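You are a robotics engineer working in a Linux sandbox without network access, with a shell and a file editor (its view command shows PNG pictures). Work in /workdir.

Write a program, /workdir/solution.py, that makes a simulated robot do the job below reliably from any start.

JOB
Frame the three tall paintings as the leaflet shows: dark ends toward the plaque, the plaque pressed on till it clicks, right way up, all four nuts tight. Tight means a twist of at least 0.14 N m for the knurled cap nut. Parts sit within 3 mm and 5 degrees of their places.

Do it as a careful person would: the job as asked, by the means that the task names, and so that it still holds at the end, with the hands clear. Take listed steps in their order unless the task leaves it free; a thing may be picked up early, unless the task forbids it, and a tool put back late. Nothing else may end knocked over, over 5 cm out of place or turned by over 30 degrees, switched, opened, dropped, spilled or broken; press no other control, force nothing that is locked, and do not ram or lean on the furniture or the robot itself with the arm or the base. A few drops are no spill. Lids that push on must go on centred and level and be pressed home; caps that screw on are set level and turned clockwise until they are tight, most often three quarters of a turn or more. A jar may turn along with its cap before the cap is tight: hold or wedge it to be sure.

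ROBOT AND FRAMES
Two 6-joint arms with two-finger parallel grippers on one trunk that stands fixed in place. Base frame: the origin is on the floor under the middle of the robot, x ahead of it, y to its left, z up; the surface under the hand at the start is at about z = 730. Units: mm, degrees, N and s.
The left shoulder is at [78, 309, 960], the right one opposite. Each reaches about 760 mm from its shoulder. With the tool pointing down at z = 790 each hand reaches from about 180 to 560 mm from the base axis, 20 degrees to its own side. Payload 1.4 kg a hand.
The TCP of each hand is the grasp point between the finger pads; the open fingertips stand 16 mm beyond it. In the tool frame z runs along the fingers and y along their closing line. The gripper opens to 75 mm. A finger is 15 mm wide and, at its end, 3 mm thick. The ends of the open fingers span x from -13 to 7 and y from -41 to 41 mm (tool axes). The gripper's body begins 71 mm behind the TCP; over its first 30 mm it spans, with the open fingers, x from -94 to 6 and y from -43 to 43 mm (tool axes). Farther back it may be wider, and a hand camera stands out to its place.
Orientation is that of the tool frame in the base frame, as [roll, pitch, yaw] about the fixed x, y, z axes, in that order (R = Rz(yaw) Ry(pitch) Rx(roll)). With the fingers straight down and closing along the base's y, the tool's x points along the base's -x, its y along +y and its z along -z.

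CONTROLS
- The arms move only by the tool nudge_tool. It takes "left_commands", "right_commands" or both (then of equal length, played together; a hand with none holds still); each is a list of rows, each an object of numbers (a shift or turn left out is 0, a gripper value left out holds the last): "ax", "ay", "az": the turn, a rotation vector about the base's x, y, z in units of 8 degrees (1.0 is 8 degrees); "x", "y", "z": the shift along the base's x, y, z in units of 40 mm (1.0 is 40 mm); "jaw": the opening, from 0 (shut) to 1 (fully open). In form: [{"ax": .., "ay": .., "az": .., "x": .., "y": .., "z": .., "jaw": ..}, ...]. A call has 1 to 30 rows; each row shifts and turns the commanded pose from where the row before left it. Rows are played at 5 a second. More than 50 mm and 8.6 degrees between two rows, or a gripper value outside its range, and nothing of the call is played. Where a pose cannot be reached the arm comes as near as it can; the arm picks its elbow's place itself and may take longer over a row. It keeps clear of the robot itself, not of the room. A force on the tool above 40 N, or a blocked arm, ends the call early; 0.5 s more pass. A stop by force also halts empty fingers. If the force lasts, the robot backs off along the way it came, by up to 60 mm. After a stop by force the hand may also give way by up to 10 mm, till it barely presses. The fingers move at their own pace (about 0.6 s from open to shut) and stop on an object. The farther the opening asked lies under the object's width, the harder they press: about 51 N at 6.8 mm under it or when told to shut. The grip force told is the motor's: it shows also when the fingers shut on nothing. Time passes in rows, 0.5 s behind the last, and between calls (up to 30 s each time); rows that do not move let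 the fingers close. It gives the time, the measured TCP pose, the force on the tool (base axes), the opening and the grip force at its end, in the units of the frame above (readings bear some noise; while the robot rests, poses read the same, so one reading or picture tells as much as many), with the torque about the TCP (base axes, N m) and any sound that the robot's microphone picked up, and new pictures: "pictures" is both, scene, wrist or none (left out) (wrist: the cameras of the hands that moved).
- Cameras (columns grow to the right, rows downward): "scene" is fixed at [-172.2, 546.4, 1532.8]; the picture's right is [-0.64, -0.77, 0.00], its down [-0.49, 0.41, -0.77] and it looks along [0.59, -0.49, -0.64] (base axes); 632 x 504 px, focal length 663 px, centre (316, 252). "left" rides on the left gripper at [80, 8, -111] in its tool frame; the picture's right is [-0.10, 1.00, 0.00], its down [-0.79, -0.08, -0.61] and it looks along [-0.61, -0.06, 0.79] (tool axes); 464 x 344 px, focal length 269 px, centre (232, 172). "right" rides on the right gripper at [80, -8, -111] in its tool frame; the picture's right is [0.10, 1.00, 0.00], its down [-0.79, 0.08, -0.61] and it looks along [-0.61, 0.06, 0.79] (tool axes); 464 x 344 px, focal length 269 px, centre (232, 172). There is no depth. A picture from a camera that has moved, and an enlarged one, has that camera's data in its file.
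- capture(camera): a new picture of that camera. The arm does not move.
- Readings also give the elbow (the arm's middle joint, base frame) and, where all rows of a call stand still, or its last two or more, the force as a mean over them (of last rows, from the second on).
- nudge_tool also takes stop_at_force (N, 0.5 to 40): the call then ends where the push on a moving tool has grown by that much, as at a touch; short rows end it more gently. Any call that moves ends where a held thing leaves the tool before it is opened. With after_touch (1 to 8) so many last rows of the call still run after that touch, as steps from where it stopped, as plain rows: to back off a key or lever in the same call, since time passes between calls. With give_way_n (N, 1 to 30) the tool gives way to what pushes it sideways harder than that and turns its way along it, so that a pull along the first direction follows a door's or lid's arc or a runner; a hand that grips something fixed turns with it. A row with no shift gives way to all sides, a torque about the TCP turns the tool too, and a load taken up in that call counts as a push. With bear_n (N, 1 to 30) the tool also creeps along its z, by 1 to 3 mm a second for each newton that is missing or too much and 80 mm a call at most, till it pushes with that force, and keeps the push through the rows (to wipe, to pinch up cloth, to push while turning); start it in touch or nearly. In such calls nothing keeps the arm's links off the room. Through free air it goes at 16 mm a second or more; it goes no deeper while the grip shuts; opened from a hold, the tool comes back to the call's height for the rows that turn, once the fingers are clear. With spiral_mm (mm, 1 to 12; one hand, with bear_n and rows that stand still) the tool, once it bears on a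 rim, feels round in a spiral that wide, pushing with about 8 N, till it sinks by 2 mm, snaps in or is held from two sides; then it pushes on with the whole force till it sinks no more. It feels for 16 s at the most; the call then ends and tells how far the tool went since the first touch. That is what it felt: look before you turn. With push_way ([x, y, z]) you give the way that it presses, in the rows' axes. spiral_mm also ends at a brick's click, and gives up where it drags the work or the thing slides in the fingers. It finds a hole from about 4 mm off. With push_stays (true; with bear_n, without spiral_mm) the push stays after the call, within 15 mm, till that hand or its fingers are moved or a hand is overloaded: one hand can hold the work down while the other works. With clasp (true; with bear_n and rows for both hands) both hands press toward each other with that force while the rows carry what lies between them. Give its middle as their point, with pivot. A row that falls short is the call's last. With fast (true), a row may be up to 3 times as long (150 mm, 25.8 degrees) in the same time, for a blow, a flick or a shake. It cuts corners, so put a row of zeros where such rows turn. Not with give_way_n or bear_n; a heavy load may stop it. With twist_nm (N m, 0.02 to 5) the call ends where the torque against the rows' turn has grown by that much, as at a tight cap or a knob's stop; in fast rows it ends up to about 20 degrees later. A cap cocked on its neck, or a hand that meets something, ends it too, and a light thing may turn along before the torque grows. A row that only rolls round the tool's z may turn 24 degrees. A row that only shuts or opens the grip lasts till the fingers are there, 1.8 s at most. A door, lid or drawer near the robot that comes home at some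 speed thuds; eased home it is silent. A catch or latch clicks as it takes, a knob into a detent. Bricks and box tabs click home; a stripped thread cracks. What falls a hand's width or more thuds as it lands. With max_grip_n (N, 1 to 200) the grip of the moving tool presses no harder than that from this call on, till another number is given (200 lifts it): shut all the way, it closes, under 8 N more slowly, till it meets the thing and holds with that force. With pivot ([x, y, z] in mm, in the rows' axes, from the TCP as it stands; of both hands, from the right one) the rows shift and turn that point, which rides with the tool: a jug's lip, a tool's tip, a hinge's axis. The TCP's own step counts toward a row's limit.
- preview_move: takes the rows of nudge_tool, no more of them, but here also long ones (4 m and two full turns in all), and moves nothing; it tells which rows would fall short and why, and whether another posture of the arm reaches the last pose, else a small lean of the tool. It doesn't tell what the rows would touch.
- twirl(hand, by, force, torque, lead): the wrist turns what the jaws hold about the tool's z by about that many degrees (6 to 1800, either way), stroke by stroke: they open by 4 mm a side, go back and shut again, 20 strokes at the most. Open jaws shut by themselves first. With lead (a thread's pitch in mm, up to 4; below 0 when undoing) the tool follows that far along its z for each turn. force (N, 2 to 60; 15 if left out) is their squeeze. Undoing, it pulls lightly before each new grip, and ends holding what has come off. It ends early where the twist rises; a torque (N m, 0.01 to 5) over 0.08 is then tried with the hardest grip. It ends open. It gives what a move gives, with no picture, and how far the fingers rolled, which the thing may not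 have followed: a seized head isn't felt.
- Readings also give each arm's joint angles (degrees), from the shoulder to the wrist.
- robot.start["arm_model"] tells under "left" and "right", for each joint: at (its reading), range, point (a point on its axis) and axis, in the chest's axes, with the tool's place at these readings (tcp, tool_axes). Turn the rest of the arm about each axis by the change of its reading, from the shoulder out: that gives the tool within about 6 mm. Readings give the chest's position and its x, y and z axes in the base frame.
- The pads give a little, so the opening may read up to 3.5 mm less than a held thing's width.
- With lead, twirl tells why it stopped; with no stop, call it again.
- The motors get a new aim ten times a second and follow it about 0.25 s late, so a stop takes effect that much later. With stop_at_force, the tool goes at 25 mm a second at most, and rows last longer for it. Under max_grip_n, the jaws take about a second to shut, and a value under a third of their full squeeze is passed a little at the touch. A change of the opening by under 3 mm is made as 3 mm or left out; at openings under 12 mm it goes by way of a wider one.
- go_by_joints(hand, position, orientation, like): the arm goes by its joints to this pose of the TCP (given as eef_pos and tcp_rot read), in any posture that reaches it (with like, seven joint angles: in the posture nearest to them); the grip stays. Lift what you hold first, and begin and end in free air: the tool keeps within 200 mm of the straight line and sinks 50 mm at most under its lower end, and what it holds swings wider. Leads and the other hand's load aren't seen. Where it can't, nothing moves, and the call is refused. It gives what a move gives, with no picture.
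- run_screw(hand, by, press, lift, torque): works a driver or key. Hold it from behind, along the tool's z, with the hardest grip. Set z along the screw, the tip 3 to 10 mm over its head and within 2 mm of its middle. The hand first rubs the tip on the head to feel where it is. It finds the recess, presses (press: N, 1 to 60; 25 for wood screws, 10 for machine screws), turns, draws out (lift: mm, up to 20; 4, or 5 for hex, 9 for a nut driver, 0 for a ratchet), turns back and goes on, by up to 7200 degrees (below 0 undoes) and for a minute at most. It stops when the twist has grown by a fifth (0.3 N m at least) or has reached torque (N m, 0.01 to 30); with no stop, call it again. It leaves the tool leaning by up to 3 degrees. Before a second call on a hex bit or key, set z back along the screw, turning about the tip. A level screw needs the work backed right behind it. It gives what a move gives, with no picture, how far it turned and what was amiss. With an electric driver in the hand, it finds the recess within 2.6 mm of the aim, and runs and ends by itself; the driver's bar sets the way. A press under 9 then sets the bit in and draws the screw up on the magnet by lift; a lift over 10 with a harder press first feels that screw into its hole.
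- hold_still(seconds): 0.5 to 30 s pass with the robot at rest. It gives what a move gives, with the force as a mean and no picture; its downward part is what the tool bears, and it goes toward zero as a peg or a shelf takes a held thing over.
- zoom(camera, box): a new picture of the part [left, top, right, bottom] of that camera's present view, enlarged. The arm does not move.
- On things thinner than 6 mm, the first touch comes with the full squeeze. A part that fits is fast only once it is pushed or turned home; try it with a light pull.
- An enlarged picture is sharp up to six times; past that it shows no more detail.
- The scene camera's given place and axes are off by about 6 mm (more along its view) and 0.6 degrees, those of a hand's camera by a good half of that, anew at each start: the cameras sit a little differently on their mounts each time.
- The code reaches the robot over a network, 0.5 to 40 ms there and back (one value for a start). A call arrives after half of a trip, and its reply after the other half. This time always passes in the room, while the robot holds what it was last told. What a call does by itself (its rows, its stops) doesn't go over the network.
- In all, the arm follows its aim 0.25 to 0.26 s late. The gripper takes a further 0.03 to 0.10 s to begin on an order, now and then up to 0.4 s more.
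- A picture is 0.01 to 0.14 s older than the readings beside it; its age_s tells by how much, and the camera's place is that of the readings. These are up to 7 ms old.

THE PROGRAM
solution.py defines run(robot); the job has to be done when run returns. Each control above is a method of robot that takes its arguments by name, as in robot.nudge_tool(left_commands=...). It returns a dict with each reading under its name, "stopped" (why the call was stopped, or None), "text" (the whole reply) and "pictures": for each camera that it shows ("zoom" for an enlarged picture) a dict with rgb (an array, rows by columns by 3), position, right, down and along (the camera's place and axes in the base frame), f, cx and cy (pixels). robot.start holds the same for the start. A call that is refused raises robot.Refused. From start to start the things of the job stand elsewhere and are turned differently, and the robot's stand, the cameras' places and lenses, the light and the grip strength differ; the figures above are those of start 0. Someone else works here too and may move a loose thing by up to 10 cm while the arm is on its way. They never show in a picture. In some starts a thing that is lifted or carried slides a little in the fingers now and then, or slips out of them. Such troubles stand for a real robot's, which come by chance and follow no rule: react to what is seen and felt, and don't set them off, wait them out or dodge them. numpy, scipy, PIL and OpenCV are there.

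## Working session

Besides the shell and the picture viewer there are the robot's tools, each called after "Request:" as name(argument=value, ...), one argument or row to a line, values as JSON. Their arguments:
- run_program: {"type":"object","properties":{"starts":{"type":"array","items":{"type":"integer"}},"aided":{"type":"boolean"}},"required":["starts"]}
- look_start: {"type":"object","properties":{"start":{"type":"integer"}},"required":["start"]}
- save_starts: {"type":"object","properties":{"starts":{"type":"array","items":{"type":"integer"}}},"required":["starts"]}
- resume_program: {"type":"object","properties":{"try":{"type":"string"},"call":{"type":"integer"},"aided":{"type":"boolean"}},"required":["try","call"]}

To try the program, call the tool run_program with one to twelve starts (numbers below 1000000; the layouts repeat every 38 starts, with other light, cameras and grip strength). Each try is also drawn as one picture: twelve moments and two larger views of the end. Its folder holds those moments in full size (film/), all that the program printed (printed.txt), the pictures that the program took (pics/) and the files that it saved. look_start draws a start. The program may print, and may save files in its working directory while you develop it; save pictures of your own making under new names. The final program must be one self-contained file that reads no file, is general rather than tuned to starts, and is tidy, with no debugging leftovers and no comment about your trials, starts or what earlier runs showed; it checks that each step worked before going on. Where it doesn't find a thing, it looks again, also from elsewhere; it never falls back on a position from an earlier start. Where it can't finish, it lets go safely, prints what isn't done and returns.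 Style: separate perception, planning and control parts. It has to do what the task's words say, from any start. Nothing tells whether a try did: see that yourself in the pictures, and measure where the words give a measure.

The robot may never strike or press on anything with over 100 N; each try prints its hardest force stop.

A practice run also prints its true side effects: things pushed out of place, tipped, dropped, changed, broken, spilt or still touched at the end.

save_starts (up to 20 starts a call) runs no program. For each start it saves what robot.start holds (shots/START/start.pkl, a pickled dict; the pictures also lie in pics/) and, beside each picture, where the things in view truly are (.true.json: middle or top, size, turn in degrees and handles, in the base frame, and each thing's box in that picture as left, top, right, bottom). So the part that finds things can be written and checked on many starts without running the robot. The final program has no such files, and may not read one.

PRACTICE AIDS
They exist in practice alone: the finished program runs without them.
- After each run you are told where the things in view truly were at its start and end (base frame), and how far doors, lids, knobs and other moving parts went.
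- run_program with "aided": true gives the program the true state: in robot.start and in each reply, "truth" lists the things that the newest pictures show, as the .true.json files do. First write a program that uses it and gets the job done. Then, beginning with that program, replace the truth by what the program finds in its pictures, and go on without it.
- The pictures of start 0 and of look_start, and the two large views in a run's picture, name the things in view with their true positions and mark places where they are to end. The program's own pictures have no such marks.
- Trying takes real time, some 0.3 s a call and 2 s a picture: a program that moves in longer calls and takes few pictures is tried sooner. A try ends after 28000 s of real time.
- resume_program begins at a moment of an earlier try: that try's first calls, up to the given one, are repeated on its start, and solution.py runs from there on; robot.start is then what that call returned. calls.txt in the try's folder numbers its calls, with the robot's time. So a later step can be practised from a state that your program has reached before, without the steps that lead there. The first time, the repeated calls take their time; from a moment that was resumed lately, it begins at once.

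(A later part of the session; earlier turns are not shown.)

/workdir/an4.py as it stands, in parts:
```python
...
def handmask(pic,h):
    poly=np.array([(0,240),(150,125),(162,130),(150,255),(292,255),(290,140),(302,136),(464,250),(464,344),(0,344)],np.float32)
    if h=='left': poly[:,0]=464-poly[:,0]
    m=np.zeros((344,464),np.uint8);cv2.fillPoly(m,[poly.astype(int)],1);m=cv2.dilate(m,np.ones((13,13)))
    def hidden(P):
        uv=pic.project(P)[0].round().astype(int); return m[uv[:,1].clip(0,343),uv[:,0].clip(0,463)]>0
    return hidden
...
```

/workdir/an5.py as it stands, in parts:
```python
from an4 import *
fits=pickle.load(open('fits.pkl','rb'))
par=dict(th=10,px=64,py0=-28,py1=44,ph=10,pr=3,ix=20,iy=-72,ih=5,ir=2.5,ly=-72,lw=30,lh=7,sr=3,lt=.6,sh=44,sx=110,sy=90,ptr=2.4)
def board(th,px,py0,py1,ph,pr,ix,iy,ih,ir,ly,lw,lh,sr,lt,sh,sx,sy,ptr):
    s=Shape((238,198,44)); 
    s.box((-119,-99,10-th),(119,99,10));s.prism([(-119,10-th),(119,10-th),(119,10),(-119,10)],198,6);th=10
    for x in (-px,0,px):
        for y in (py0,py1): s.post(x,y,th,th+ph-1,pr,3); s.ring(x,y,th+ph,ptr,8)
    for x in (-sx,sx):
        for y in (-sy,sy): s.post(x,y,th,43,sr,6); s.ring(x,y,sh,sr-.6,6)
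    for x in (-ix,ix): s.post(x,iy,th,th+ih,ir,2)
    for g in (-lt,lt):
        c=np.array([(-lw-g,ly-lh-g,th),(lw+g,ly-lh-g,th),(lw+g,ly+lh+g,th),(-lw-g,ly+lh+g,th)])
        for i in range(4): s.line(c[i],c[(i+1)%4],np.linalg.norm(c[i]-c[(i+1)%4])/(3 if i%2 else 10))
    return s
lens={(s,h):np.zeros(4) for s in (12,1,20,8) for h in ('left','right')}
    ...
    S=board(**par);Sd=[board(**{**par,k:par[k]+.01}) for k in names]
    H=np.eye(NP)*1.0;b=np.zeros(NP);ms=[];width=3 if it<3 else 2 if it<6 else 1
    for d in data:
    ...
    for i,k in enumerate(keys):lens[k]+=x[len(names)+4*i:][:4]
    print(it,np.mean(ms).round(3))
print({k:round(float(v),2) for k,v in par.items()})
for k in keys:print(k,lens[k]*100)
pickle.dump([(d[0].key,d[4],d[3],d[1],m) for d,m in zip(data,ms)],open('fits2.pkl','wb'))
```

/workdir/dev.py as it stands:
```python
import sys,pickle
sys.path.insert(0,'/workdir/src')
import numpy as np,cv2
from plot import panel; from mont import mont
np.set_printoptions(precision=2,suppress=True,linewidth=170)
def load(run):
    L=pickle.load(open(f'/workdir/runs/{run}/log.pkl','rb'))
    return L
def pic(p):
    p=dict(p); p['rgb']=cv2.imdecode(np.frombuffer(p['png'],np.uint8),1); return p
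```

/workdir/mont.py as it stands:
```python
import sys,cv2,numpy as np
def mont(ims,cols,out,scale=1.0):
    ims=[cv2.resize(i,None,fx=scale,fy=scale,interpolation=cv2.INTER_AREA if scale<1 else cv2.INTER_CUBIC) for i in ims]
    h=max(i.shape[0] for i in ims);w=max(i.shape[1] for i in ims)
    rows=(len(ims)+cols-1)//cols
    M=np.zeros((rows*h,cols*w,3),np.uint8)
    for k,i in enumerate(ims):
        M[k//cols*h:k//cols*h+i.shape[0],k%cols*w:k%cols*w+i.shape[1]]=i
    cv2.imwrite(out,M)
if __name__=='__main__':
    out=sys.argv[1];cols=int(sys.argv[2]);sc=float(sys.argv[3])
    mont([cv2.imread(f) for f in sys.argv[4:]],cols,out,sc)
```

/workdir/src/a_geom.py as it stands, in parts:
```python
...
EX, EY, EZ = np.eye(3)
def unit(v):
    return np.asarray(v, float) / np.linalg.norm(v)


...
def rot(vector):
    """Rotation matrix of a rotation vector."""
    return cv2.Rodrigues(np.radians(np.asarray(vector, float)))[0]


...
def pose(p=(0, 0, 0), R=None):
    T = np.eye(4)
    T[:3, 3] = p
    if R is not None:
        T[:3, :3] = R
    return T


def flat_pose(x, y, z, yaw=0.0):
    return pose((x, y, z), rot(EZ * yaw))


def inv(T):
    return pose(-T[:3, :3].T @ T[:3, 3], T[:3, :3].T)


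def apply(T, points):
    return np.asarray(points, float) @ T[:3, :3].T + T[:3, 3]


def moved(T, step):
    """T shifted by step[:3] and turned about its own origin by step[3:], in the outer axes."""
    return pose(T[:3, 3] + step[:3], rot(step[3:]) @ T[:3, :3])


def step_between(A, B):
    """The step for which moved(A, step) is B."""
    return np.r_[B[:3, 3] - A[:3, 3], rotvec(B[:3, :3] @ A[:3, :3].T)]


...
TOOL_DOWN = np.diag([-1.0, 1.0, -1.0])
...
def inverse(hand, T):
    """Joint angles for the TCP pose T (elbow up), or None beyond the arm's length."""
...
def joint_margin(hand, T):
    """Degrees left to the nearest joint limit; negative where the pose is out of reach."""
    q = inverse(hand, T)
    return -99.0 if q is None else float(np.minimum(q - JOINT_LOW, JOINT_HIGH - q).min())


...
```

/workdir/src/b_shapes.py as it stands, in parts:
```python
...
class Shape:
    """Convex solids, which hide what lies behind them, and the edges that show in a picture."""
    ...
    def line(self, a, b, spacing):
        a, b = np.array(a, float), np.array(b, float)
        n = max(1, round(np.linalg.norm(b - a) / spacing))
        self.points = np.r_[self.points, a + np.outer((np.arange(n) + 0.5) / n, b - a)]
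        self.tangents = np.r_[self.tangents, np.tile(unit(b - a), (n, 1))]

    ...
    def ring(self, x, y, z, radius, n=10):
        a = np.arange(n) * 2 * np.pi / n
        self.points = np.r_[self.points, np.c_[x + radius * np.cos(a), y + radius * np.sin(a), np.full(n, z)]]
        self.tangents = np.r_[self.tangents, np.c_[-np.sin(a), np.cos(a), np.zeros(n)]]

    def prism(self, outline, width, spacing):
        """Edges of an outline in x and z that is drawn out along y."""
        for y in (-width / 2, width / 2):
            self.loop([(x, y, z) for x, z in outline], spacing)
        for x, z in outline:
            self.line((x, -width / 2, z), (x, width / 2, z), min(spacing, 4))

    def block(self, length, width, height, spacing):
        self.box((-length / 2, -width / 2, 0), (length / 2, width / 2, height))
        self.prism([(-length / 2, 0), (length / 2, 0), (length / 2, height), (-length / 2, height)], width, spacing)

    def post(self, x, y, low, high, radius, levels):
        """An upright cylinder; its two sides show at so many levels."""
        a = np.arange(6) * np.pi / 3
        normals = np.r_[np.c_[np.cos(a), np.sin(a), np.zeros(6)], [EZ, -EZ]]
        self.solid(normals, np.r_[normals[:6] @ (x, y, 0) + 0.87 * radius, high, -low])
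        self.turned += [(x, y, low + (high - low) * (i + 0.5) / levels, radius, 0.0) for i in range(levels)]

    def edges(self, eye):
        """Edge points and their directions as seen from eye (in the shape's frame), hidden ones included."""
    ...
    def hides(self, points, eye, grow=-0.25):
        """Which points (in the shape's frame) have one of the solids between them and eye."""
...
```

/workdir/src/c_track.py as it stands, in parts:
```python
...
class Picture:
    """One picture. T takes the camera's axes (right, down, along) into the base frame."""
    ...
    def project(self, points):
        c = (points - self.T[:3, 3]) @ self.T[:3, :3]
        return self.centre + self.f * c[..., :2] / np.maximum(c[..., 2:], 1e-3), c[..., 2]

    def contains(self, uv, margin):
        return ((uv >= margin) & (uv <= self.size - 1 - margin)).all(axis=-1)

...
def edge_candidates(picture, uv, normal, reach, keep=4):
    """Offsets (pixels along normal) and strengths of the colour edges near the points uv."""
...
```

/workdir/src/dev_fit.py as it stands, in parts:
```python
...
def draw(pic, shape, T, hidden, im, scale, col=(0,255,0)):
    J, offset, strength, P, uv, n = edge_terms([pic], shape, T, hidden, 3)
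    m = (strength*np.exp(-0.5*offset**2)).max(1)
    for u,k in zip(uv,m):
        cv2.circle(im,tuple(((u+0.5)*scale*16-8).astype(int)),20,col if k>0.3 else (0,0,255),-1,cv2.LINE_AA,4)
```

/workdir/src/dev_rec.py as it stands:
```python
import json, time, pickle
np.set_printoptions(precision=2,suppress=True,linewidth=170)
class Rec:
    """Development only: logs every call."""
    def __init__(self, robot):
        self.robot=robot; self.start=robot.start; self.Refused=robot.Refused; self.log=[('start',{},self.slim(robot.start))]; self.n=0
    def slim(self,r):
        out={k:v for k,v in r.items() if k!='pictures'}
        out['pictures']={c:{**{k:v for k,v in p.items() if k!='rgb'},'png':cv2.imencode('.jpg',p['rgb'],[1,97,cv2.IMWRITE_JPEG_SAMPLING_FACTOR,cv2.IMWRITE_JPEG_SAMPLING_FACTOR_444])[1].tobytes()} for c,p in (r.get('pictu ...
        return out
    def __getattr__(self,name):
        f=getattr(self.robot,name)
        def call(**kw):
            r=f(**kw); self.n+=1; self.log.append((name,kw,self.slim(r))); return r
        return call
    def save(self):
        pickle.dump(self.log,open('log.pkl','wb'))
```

View /workdir/v/a.png

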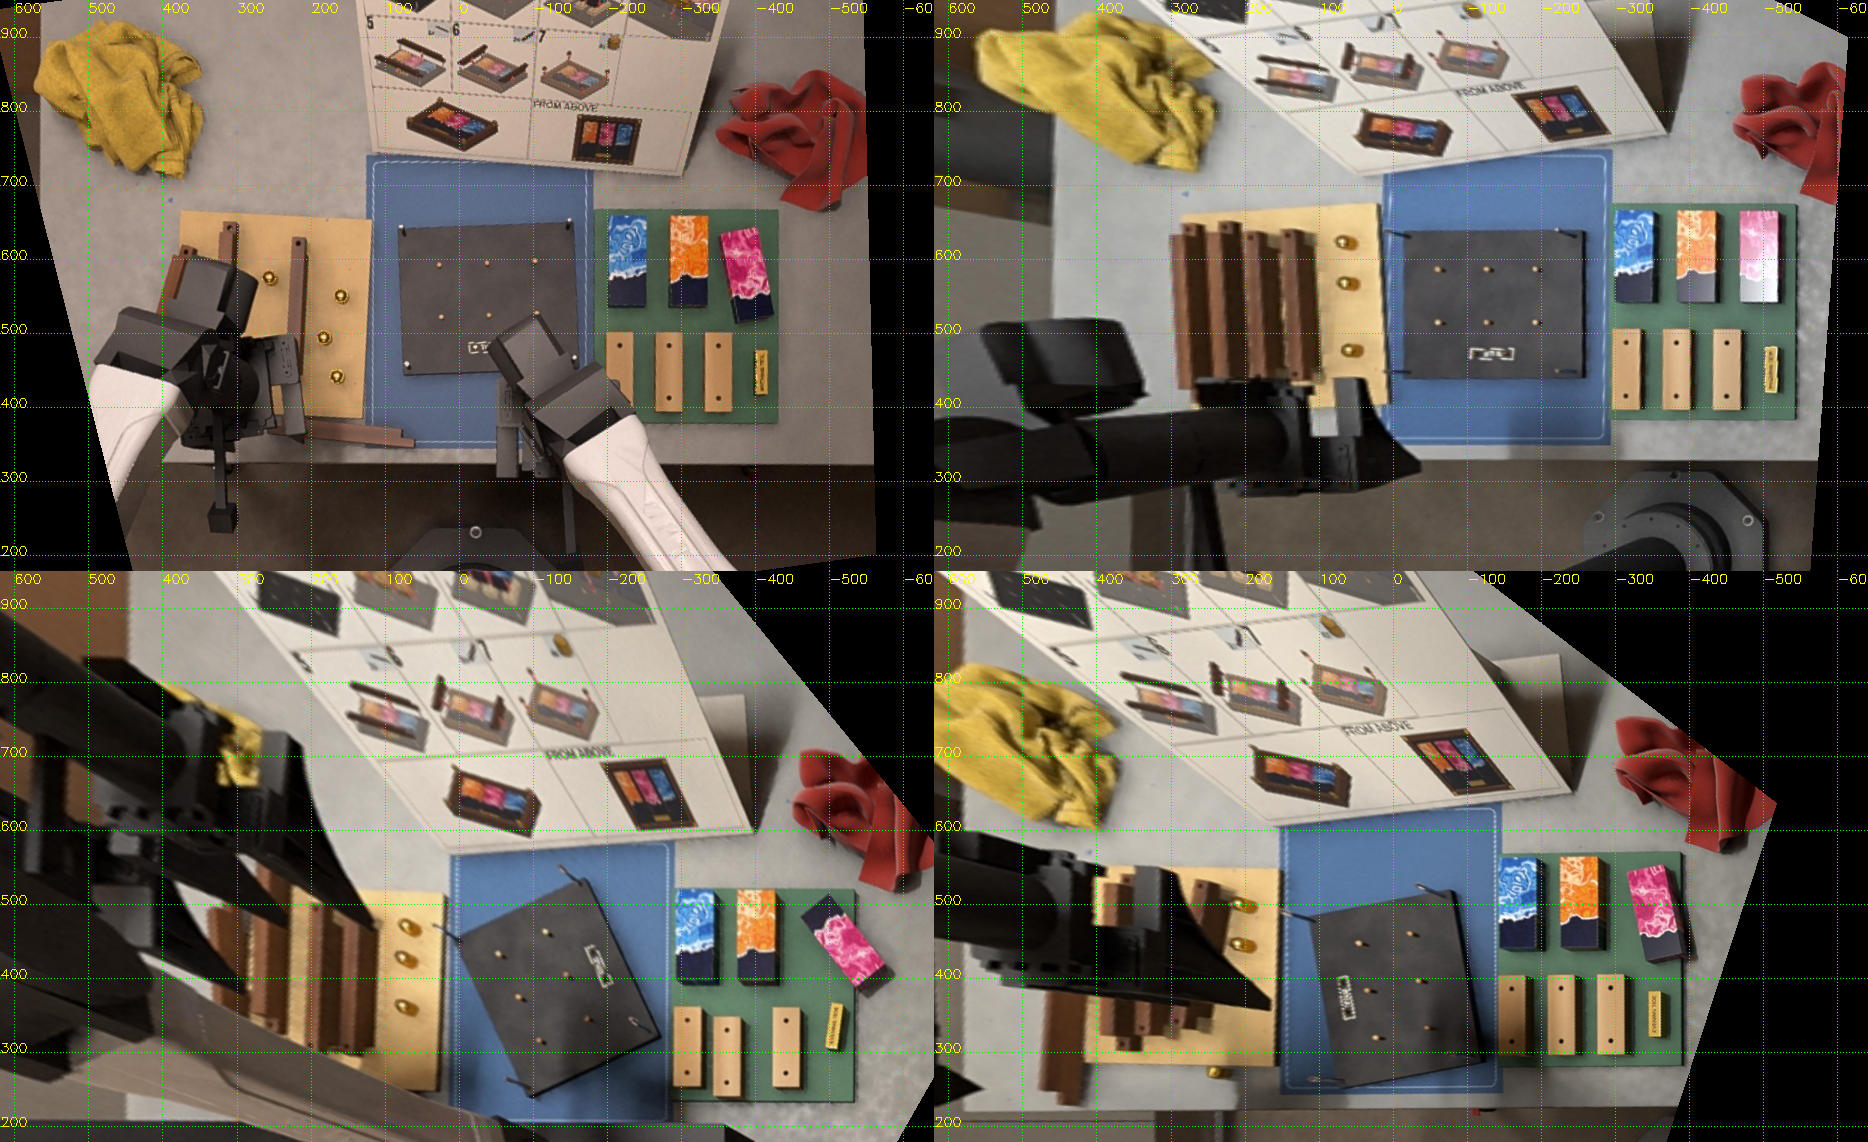

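```bash
cd /workdir
cat > src/exp3.py <<'E'
def run(robot):
    robot=Rec(robot)
    def meas(r,h): return pose(r[h+'_eef_pos'],Rotation.from_euler('xyz',r[h+'_tcp_rot'],degrees=True).as_matrix())
    s=robot.start
    cmd={h:meas(s,h) for h in ('left','right')}
    def go(h,T,jaw=None):
        assert joint_margin(h,T)>0,(T,inverse(h,T))
        d=step_between(cmd[h],T)
        n=int(max(1,np.ceil(np.linalg.norm(d[:3])/35),np.ceil(np.linalg.norm(d[3:])/8)))
        row=dict(zip(('x','y','z','ax','ay','az'),(d/n/[40,40,40,8,8,8]).tolist()))
        if jaw is not None: row['jaw']=jaw
        r=robot.nudge_tool(**{h+'_commands':[row]*n+[{'x':0}]*3},pictures='wrist')
        cmd[h]=T
        if 'out of reach' in r['text']: print('SHORT',r['text'][:200])
        return r
    def zoom(cam,data,P,w):
        p=Picture(data);u=p.project(np.array(P,float))[0];h=w*p.size[1]/p.size[0]
        u=np.clip(u,[w/2,h/2],p.size-[w/2,h/2])
        robot.zoom(camera=cam,box=[int(u[0]-w/2),int(u[1]-h/2),int(u[0]+w/2),int(u[1]+h/2)])
    sc=s['pictures']['scene']
    go('left',pose([280,400,950],TOOL_DOWN))
    # fingers seen from the scene camera
    eye=np.array(sc['position']);P=np.array([400,-200,830.]);v=unit(P-eye);az=np.degrees(np.arctan2(v[1],v[0]));el=np.degrees(np.arcsin(-v[2]))
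    for yaw in (0,-90):
        R=rot(unit(np.cross(v,EZ))*-el)@rot(EZ*(az+yaw))@TOOL_DOWN
        r=go('right',pose(P,R),jaw=0.5)
        zoom('scene',sc,apply(meas(r,'right'),[-10,0,-20]),150)
        zoom('scene',sc,apply(meas(r,'right'),[0,0,-80]),330)
    r=go('right',pose([330,-330,880],TOOL_DOWN),jaw=1)
    for P,R,targets in [([310,-234,790],TOOL_DOWN,[([352,-234,745],330),([317,-234,752],100)]),([345,-358,790],TOOL_DOWN,[([352,-358,745],200)]),([470,-260,800],TOOL_DOWN,[([500,-260,745],330)])]:
        r=go('right',pose(P,R))
        for t,w in targets: zoom('right',r['pictures']['right'],t,w)
    B=flat_pose(475,10,730,-85)
    go('right',pose([380,-150,850],TOOL_DOWN))
    r=go('right',pose([405,-20,790],rot(EZ*20)@rot(EY*-12)@TOOL_DOWN))
    zoom('right',r['pictures']['right'],apply(B,[0,-70,12]),180)
    zoom('right',r['pictures']['right'],apply(B,[0,-25,15]),100)
    r=go('right',pose([370,-100,810],rot(EZ*0)@rot(EY*-20)@TOOL_DOWN))
    zoom('right',r['pictures']['right'],apply(B,[110,-90,28]),160)
    go('right',pose([280,-400,950],TOOL_DOWN))
    r=go('left',pose([380,210,800],rot(EY*-20)@TOOL_DOWN))
    zoom('left',r['pictures']['left'],[403,210,746],110)
    r=go('left',pose([335,355,820],rot(EZ*-90)@TOOL_DOWN))
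    zoom('left',r['pictures']['left'],[330,355,750],180)
    zoom('left',r['pictures']['left'],[345,300,750],160)
    robot.save()
E
cat src/a_geom.py src/b_shapes.py src/c_track.py src/dev_rec.py src/exp3.py > solution.py
```

```text
(no output)
```

Request:
run_program(
  starts=[10],
  aided=true,
)

```text
start 10: the program ran to its end; ended at 34 s after 27 calls; force stops 0; side effects: none; picture: runs/008_start10/film.png
truly, at the start (base frame, mm): frame back board middle [475.0, 10.0, 752.0], turned -85.0 degrees; mounting cleat middle [352.0, -168.0, 745.0], turned -90.0 degrees; tall orange painting middle [500.0, -260.0, 746.0], turned -90.0 degrees; mounting cleat middle [352.0, -234.0, 745.0], turned -90.0 degrees; tall pink painting middle [500.0, -342.0, 746.0], turned -90.0 degrees; mounting cleat middle [352.0, -300.0, 745.0], turned -90.0 degrees; tall blue painting middle [500.0, -178.0, 746.0], turned -90.0 degrees; long frame rail middle [389.0, 456.0, 739.0], turned -5.0 degrees; short frame rail middle [430.0, 315.0, 750.0], turned 0.0 degrees; long frame rail middle [430.0, 363.0, 750.0], turned 0.0 degrees; short frame rail middle [430.0, 267.0, 750.0], turned 0.0 degrees; title plaque middle [352.0, -358.0, 745.0], turned 0.0 degrees; knurled cap nut middle [270.0, 264.0, 738.0], turned -146.0 degrees; knurled cap nut middle [403.0, 210.0, 746.0], turned -90.0 degrees; knurled cap nut middle [439.0, 218.0, 746.0], turned -19.0 degrees; knurled cap nut middle [511.0, 210.0, 746.0], turned -90.0 degrees
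truly, at the end (base frame, mm): frame back board middle [475.0, 10.0, 752.0], turned -85.0 degrees; mounting cleat middle [352.0, -168.0, 745.0], turned -90.0 degrees; tall orange painting middle [500.0, -260.0, 746.0], turned -90.0 degrees; mounting cleat middle [352.0, -234.0, 745.0], turned -90.0 degrees; tall pink painting middle [500.0, -342.0, 746.0], turned -90.0 degrees; mounting cleat middle [352.0, -300.0, 745.0], turned -90.0 degrees; tall blue painting middle [500.0, -178.0, 746.0], turned -90.0 degrees; long frame rail middle [389.0, 456.0, 739.0], turned -5.0 degrees; short frame rail middle [430.0, 315.0, 750.0], turned 0.0 degrees; long frame rail middle [430.0, 363.0, 750.0], turned 0.0 degrees; short frame rail middle [430.0, 267.0, 750.0], turned 0.0 degrees; title plaque middle [352.0, -358.0, 745.0], turned 0.0 degrees; knurled cap nut middle [270.0, 264.0, 738.0], turned -146.0 degrees; knurled cap nut middle [403.0, 210.0, 746.0], turned -90.0 degrees; knurled cap nut middle [439.0, 218.0, 746.0], turned -19.0 degrees; knurled cap nut middle [511.0, 210.0, 746.0], turned -90.0 degrees
```

```bash
cd /workdir; R=$(ls -d runs/* | tail -1); ls $R/pics/*zoom.png | wc -l; python3 mont.py v/a.png 2 1.4 $(ls $R/pics/*zoom.png | head -4); python3 mont.py v/b.png 4 1 $(ls $R/pics/*zoom.png | tail -n +5)
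```

```text
14
```

View /workdir/v/a.png

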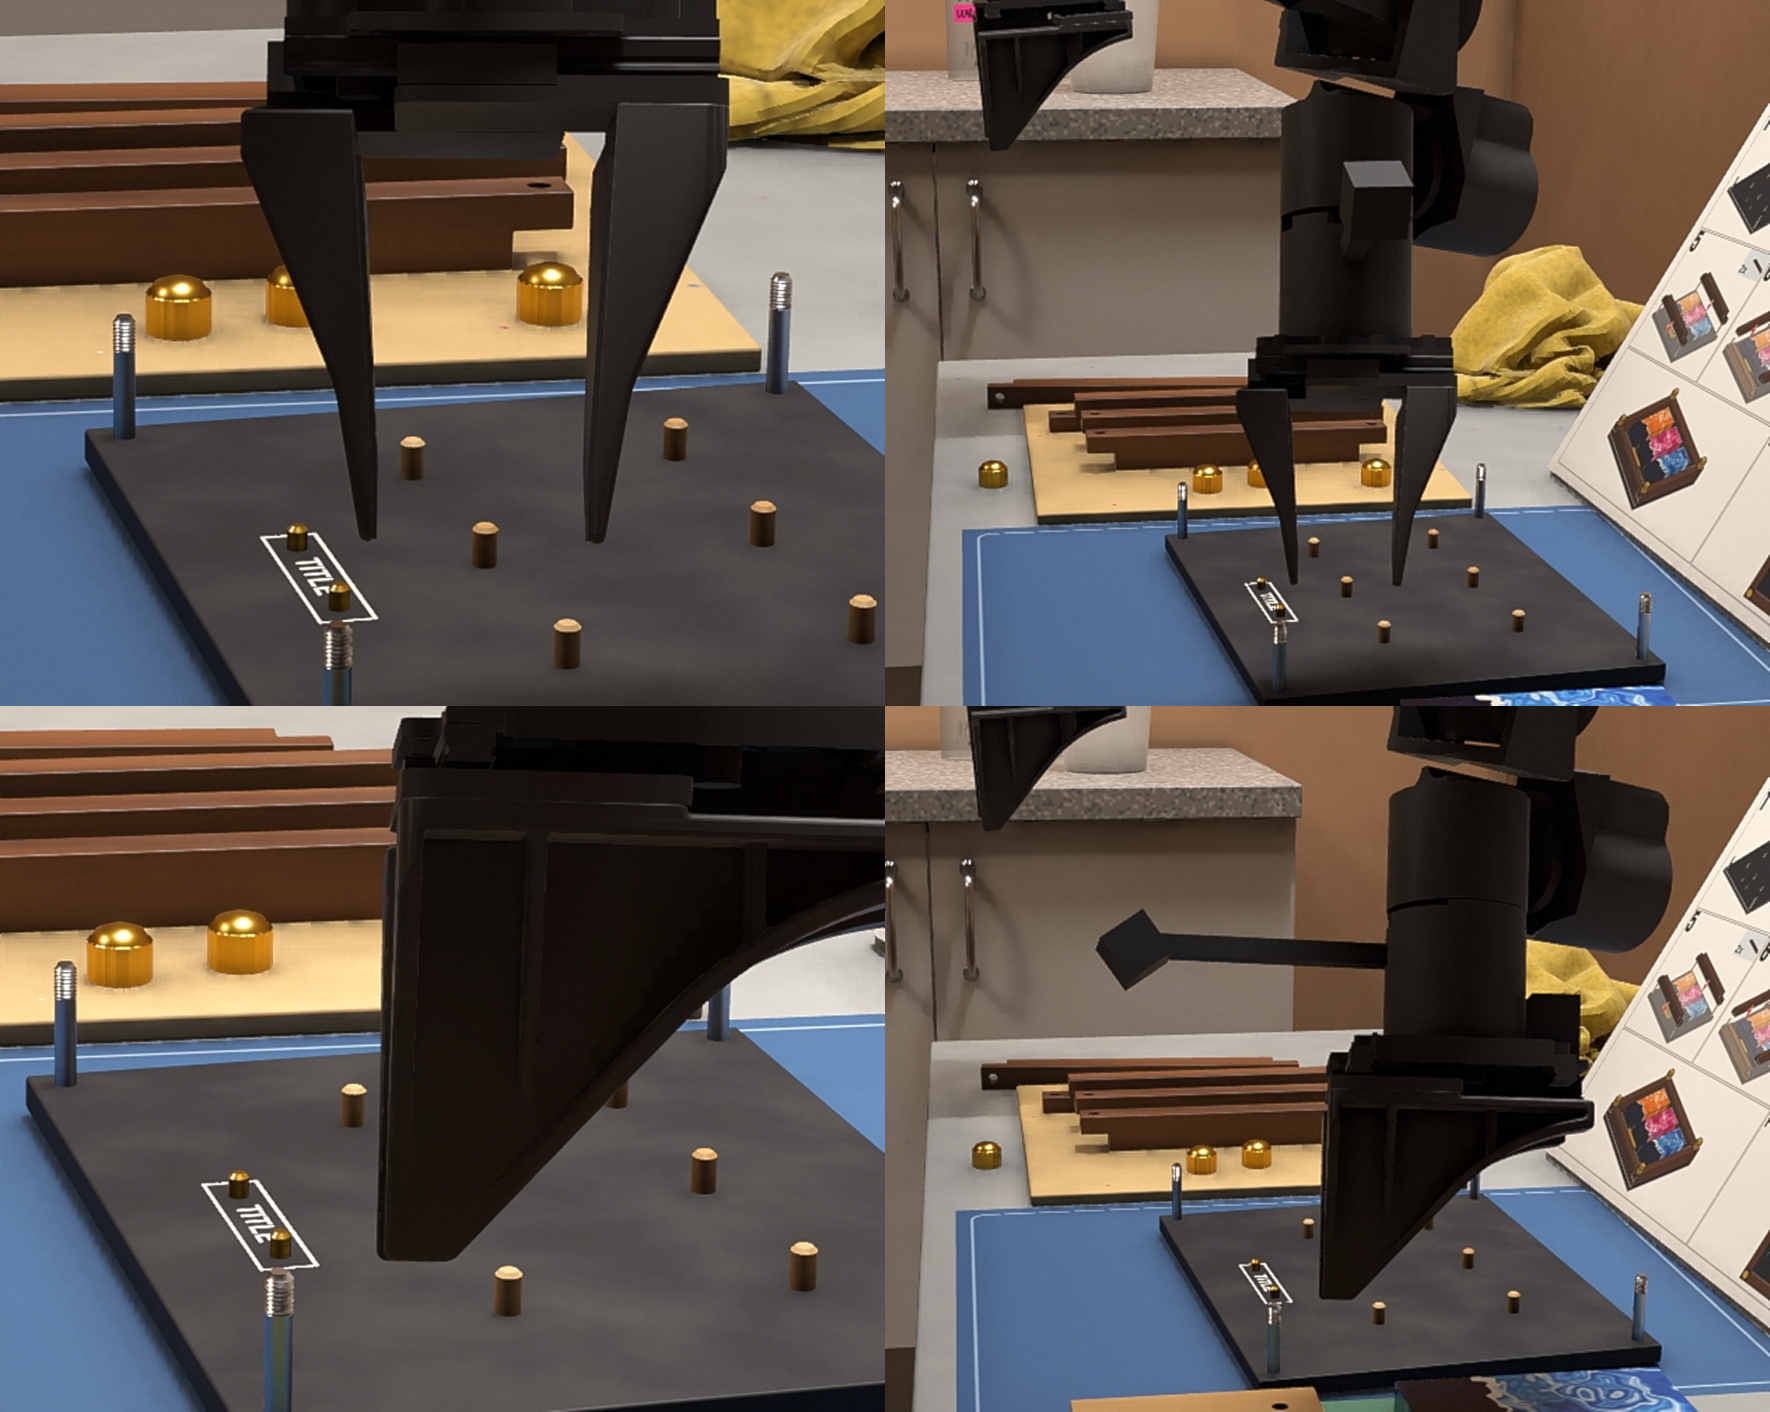

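View /workdir/v/b.png

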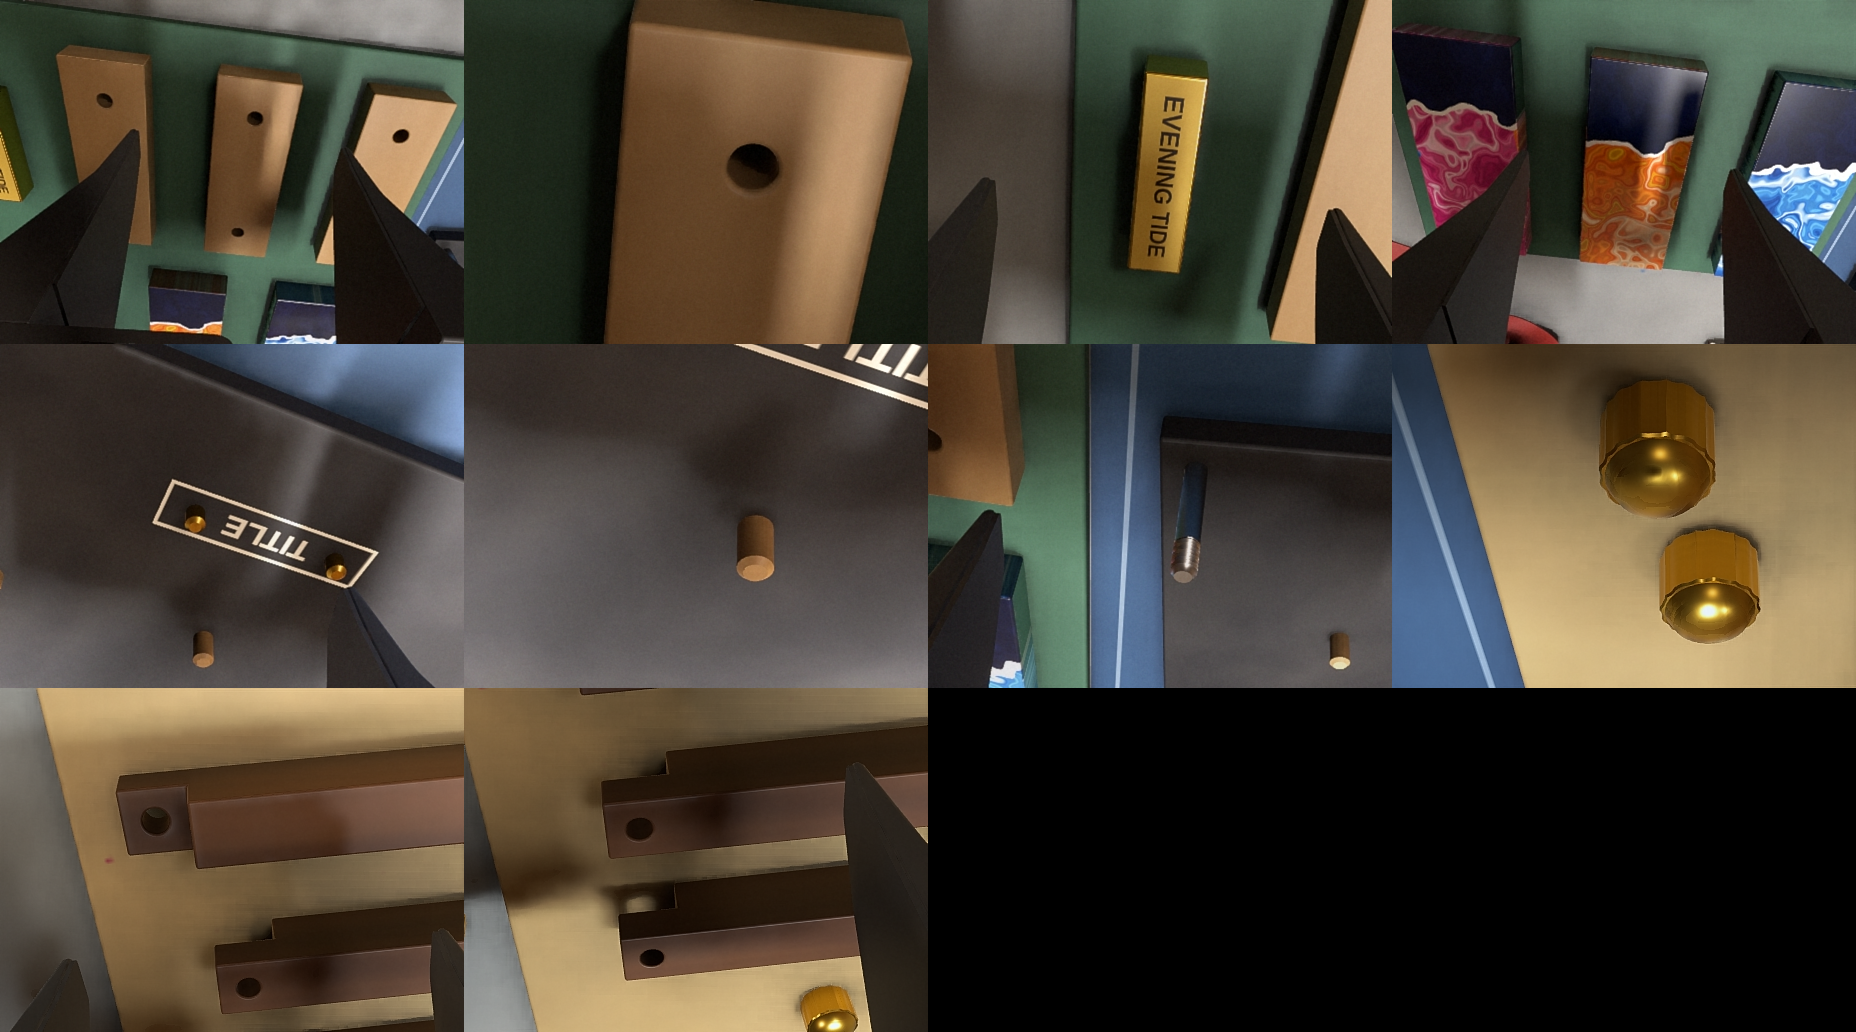

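```bash
cd /workdir
cat > an8.py <<'E'
from an4 import *
L=load('008_start10')
Z=[(i,Picture(pic(e[2]['pictures']['zoom']))) for i,e in enumerate(L) if e[0]=='zoom']
def full(i):
    while L[i][0]!='nudge_tool':i-=1
    h=list(L[i][2]['pictures'])[0];return Picture(pic(L[i][2]['pictures'][h])),h,i
def geomfit(make,par,T0,zs,cov=(8,8,8,3,3,3),prior=0.7):
    p,h,i=full(Z[zs[0]][0]);hid=handmask(p,h);pics=[p]+[Z[z][1] for z in zs]
    G=np.diag(cov)**2.;T,c,m=fit([p],make(**par),T0,G,hid,seeds=400,reach=40)
    names=list(par);p0=dict(par)
    for it in range(14):
        S=make(**par);eye=apply(inv(T),p.T[:3,3]);P,D=S.edges(eye);W=apply(T,P);A=[];R=[];Wt=[]
        for q in pics:
            uv=q.project(W)[0];ok=~S.hides(P,eye)&~hid(W)&q.contains(uv,3)
            t=q.project(apply(T,P+.1*D))[0]-uv;nn=t/np.linalg.norm(t,axis=1)[:,None]@[[0,-1],[1,0]]
            width=max(1,(4-it*.4)*q.f/540)
            off,st=edge_candidates(q,uv[ok],nn[ok],12);w=st*np.exp(-.5*(off/width)**2);tot=w.sum(1)
            R.append((w*off).sum(1)/(tot+1e-9));Wt.append(tot/(tot+.15))
            f=lambda W2:((q.project(W2)[0]-uv)*nn).sum(1)[ok]
            cols=[f(apply(moved(T,e*.01),P))*100 for e in np.eye(6)]
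            for k in names:
                P2=make(**{**par,k:par[k]+1e-3}).edges(eye)[0];cols.append(f(apply(T,P2))*1000 if len(P2)==len(P) else cols[0]*0)
            A.append(np.array(cols).T)
        A=np.vstack(A);R=np.concatenate(R);Wt=np.concatenate(Wt)
        H=A.T@(A*Wt[:,None])+np.diag([.1]*6+[1/prior**2]*len(names));x=np.linalg.solve(H,A.T@(Wt*R)-np.r_[np.zeros(6),[(par[k]-p0[k])/prior**2 for k in names]])
        T=moved(T,x[:6])
        for k,d in zip(names,x[6:]):par[k]+=d
    print({k:(round(float(v),2),round(float(s),2)) for (k,v),s in zip(par.items(),np.sqrt(np.diag(np.linalg.inv(H)))[6:])},Wt.mean().round(2))
    for q in pics[1:]:
        im=q.rgb[...,::-1].astype(np.uint8).copy();draw(q,S,T,hid,im,1);ims.append(im)
ims=[]
def cleat(hx,hr,h):
    s=Shape((106,36,14));s.block(106,36,h,3.1)
    for x in(-hx,hx):s.ring(x,0,h,hr,20)
    return s
def board(th,ph,pr,ptr,ih,ir,itr,ly,lw,lh,lt,sh,sr,str_,ix,iy):
    s=Shape((238,198,44)); s.box((-119,-99,10-th),(119,99,10));s.prism([(-119,10-th),(119,10-th),(119,10),(-119,10)],198,4.1)
    for x in (-64,0,64):
        for y in (-25,45): s.post(x,y,10,ph-1,pr,6); s.ring(x,y,ph,ptr,10);s.ring(x,y,ph-1,pr,12)
    for x in (-110,110):
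        for y in (-90,90): s.post(x,y,10,sh-1,sr,12); s.ring(x,y,sh,str_,10);s.ring(x,y,10,sr,10)
    for x in (-ix,ix): s.post(x,iy,10,ih-1.5,ir,4);s.ring(x,iy,ih,itr,8);s.ring(x,iy,ih-1.5,ir,12)
    for g in (-lt,lt):
        c=np.array([(-lw-g,ly-lh-g,10),(lw+g,ly-lh-g,10),(lw+g,ly+lh+g,10),(-lw-g,ly+lh+g,10)])
        for i in range(4): s.line(c[i],c[(i+1)%4],np.linalg.norm(c[i]-c[(i+1)%4])/(4 if i%2 else 16))
    return s
def rail(long):
    def make(lap,lz,hr,hx):
        L=119 if long else 99;s=Shape((2*L,18,24));a=L-lap
        s.box((-a,-9,0),(a,9,24));s.box((-L,-9,0 if long else lz),(L,9,lz if long else 24))
        o=[(-L,0),(L,0),(L,lz),(a,lz),(a,24),(-a,24),(-a,lz),(-L,lz)] if long else [(-a,0),(a,0),(a,lz),(L,lz),(L,24),(-L,24),(-L,lz),(-a,lz)]
        s.prism(o,18,2.9)
        for x in(-L+hx,L-hx):s.ring(x,0,lz if long else 24,hr,20)
        return s
    return make
geomfit(cleat,dict(hx=35,hr=3.5,h=14),flat_pose(352,-234,738,0),[4,5])
bp=lambda:dict(th=10,ph=20,pr=3,ptr=2,ih=16,ir=2.5,itr=1.2,ly=-70,lw=29,lh=6.5,lt=.5,sh=44,sr=3,str_=2,ix=20,iy=-70)
geomfit(board,bp(),flat_pose(475,10,730,-85),[8,9]);geomfit(board,bp(),flat_pose(475,10,730,-85),[10])
geomfit(rail(1),dict(lap=18.5,lz=12,hr=3.5,hx=9),flat_pose(430,363,738,0),[12])
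geomfit(rail(0),dict(lap=18.5,lz=12,hr=3.5,hx=9),flat_pose(430,315,738,0),[13])
mont(ims,4,'v/a.png')
E
python3 an8.py
```

```text
{'hx': (35.1, 0.06), 'hr': (3.43, 0.03), 'h': (13.33, 0.2)} 0.84
{'th': (8.17, 0.15), 'ph': (20.2, 0.11), 'pr': (3.01, 0.03), 'ptr': (2.07, 0.06), 'ih': (15.99, 0.57), 'ir': (2.0, 0.08), 'itr': (2.64, 0.12), 'ly': (-66.35, 0.07), 'lw': (28.58, 0.09), 'lh': (6.05, 0.04), 'lt': (0.48, 0.04), 'sh': (43.2, 0.25), 'sr': (2.76, 0.07), 'str_': (1.99, 0.14), 'ix': (21.53, 0.19), 'iy': (-69.4, 0.39)} 0.77
{'th': (9.47, 0.15), 'ph': (19.01, 0.21), 'pr': (2.91, 0.11), 'ptr': (2.71, 0.27), 'ih': (16.09, 0.37), 'ir': (2.28, 0.16), 'itr': (1.67, 0.32), 'ly': (-68.78, 0.19), 'lw': (29.02, 0.3), 'lh': (5.83, 0.15), 'lt': (0.04, 0.13), 'sh': (45.62, 0.23), 'sr': (2.77, 0.05), 'str_': (2.81, 0.11), 'ix': (19.93, 0.19), 'iy': (-68.16, 0.31)} 0.64
{'lap': (18.88, 0.19), 'lz': (11.84, 0.18), 'hr': (4.02, 0.06), 'hx': (9.04, 0.13)} 0.85
{'lap': (17.92, 0.14), 'lz': (12.01, 0.22), 'hr': (3.73, 0.07), 'hx': (9.15, 0.13)} 0.82
```

View /workdir/v/a.png

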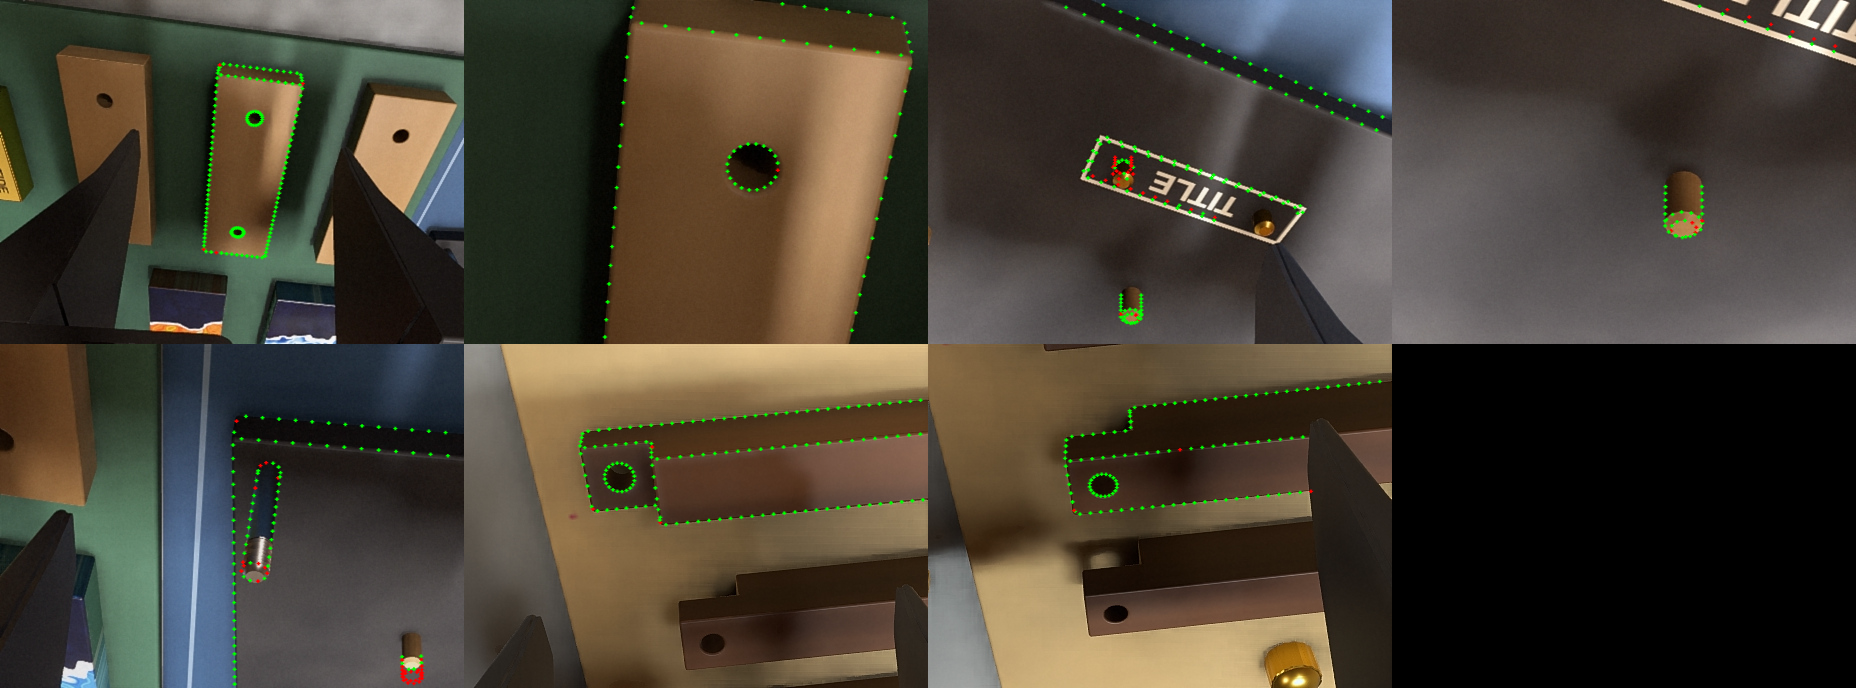

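```bash
cd /workdir; python3 - <<'E'
s=open('an5.py').read()
s=s.replace("par=dict(th=10,px=64,py0=-28,py1=44,ph=10,pr=3,ix=20,iy=-72,ih=5,ir=2.5,ly=-72,lw=30,lh=7,sr=3,lt=.6,sh=44,sx=110,sy=90,ptr=2.4)","par=dict(th=9,px=64,py0=-25,py1=45,ph=10,pr=3,ix=20,iy=-66.5,ih=6,ir=2.5,ly=-66.5,lw=29,lh=6.2,sr=3,lt=.6,sh=44,sx=110,sy=90,ptr=2.7)")
s=s.replace("s.post(x,iy,th,th+ih,ir,2)","s.post(x,iy,th,th+ih-1,ir,2); s.ring(x,iy,th+ih,ir-.4,8)")
s=s.replace("fits=pickle.load(open('fits.pkl','rb'))","fits={(k[0],n):(k[1],M,0,0,m,T) for k,n,M,T,m in pickle.load(open('fits2.pkl','rb')) if m>.7}")
s=s.replace("H=np.eye(NP)*1.0","H=np.diag([1.]*len(names)+[1e12]*(NP-len(names)))").replace("width=3 if it<3 else 2 if it<6 else 1","width=1.5 if it<4 else 1").replace("fits2.pkl','wb'","fits3.pkl','wb'").replace("for k in keys:print(k,lens[k]*100)","").replace("    print(it,np.mean(ms).round(3))","")
s+="print(np.mean(ms))"
open('an5b.py','w').write(s)
E
python3 an5b.py
cat > an9.py <<'E'
exec(open('an8.py').read().split("geomfit(cleat,")[0])
bp=lambda:dict(th=8,ph=20,pr=3,ptr=2,ih=17,ir=2.5,itr=1.2,ly=-66.5,lw=28.6,lh=6.1,lt=.5,sh=46,sr=3,str_=2,ix=20,iy=-66.5)
geomfit(board,bp(),flat_pose(475,10,728,-85),[8,9]);geomfit(board,bp(),flat_pose(475,10,728,-85),[10])
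mont(ims,3,'v/a.png',1.3)
E
python3 an9.py
```

```text
{'th': 7.72, 'px': 64.12, 'py0': -25.06, 'py1': 45.08, 'ph': 9.52, 'pr': 2.79, 'ix': 20.1, 'iy': -65.91, 'ih': 5.07, 'ir': 2.23, 'ly': -66.55, 'lw': 29.37, 'lh': 6.6, 'sr': 2.62, 'lt': 0.01, 'sh': 43.21, 'sx': 110.12, 'sy': 90.08, 'ptr': 2.74}
0.7331910598194721
{'th': (8.06, 0.15), 'ph': (20.25, 0.11), 'pr': (3.01, 0.03), 'ptr': (2.07, 0.06), 'ih': (16.97, 0.56), 'ir': (2.39, 0.06), 'itr': (1.51, 0.11), 'ly': (-66.11, 0.06), 'lw': (29.09, 0.09), 'lh': (6.3, 0.03), 'lt': (0.07, 0.03), 'sh': (45.74, 0.24), 'sr': (2.75, 0.07), 'str_': (0.25, 0.17), 'ix': (20.25, 0.18), 'iy': (-66.42, 0.4)} 0.79
{'th': (7.95, 0.12), 'ph': (20.49, 0.14), 'pr': (2.96, 0.07), 'ptr': (2.19, 0.13), 'ih': (17.04, 0.33), 'ir': (2.23, 0.16), 'itr': (0.67, 0.36), 'ly': (-65.36, 0.21), 'lw': (28.75, 0.3), 'lh': (6.15, 0.18), 'lt': (-0.0, 0.15), 'sh': (43.7, 0.16), 'sr': (2.73, 0.05), 'str_': (1.98, 0.09), 'ix': (20.06, 0.2), 'iy': (-66.04, 0.32)} 0.79
```

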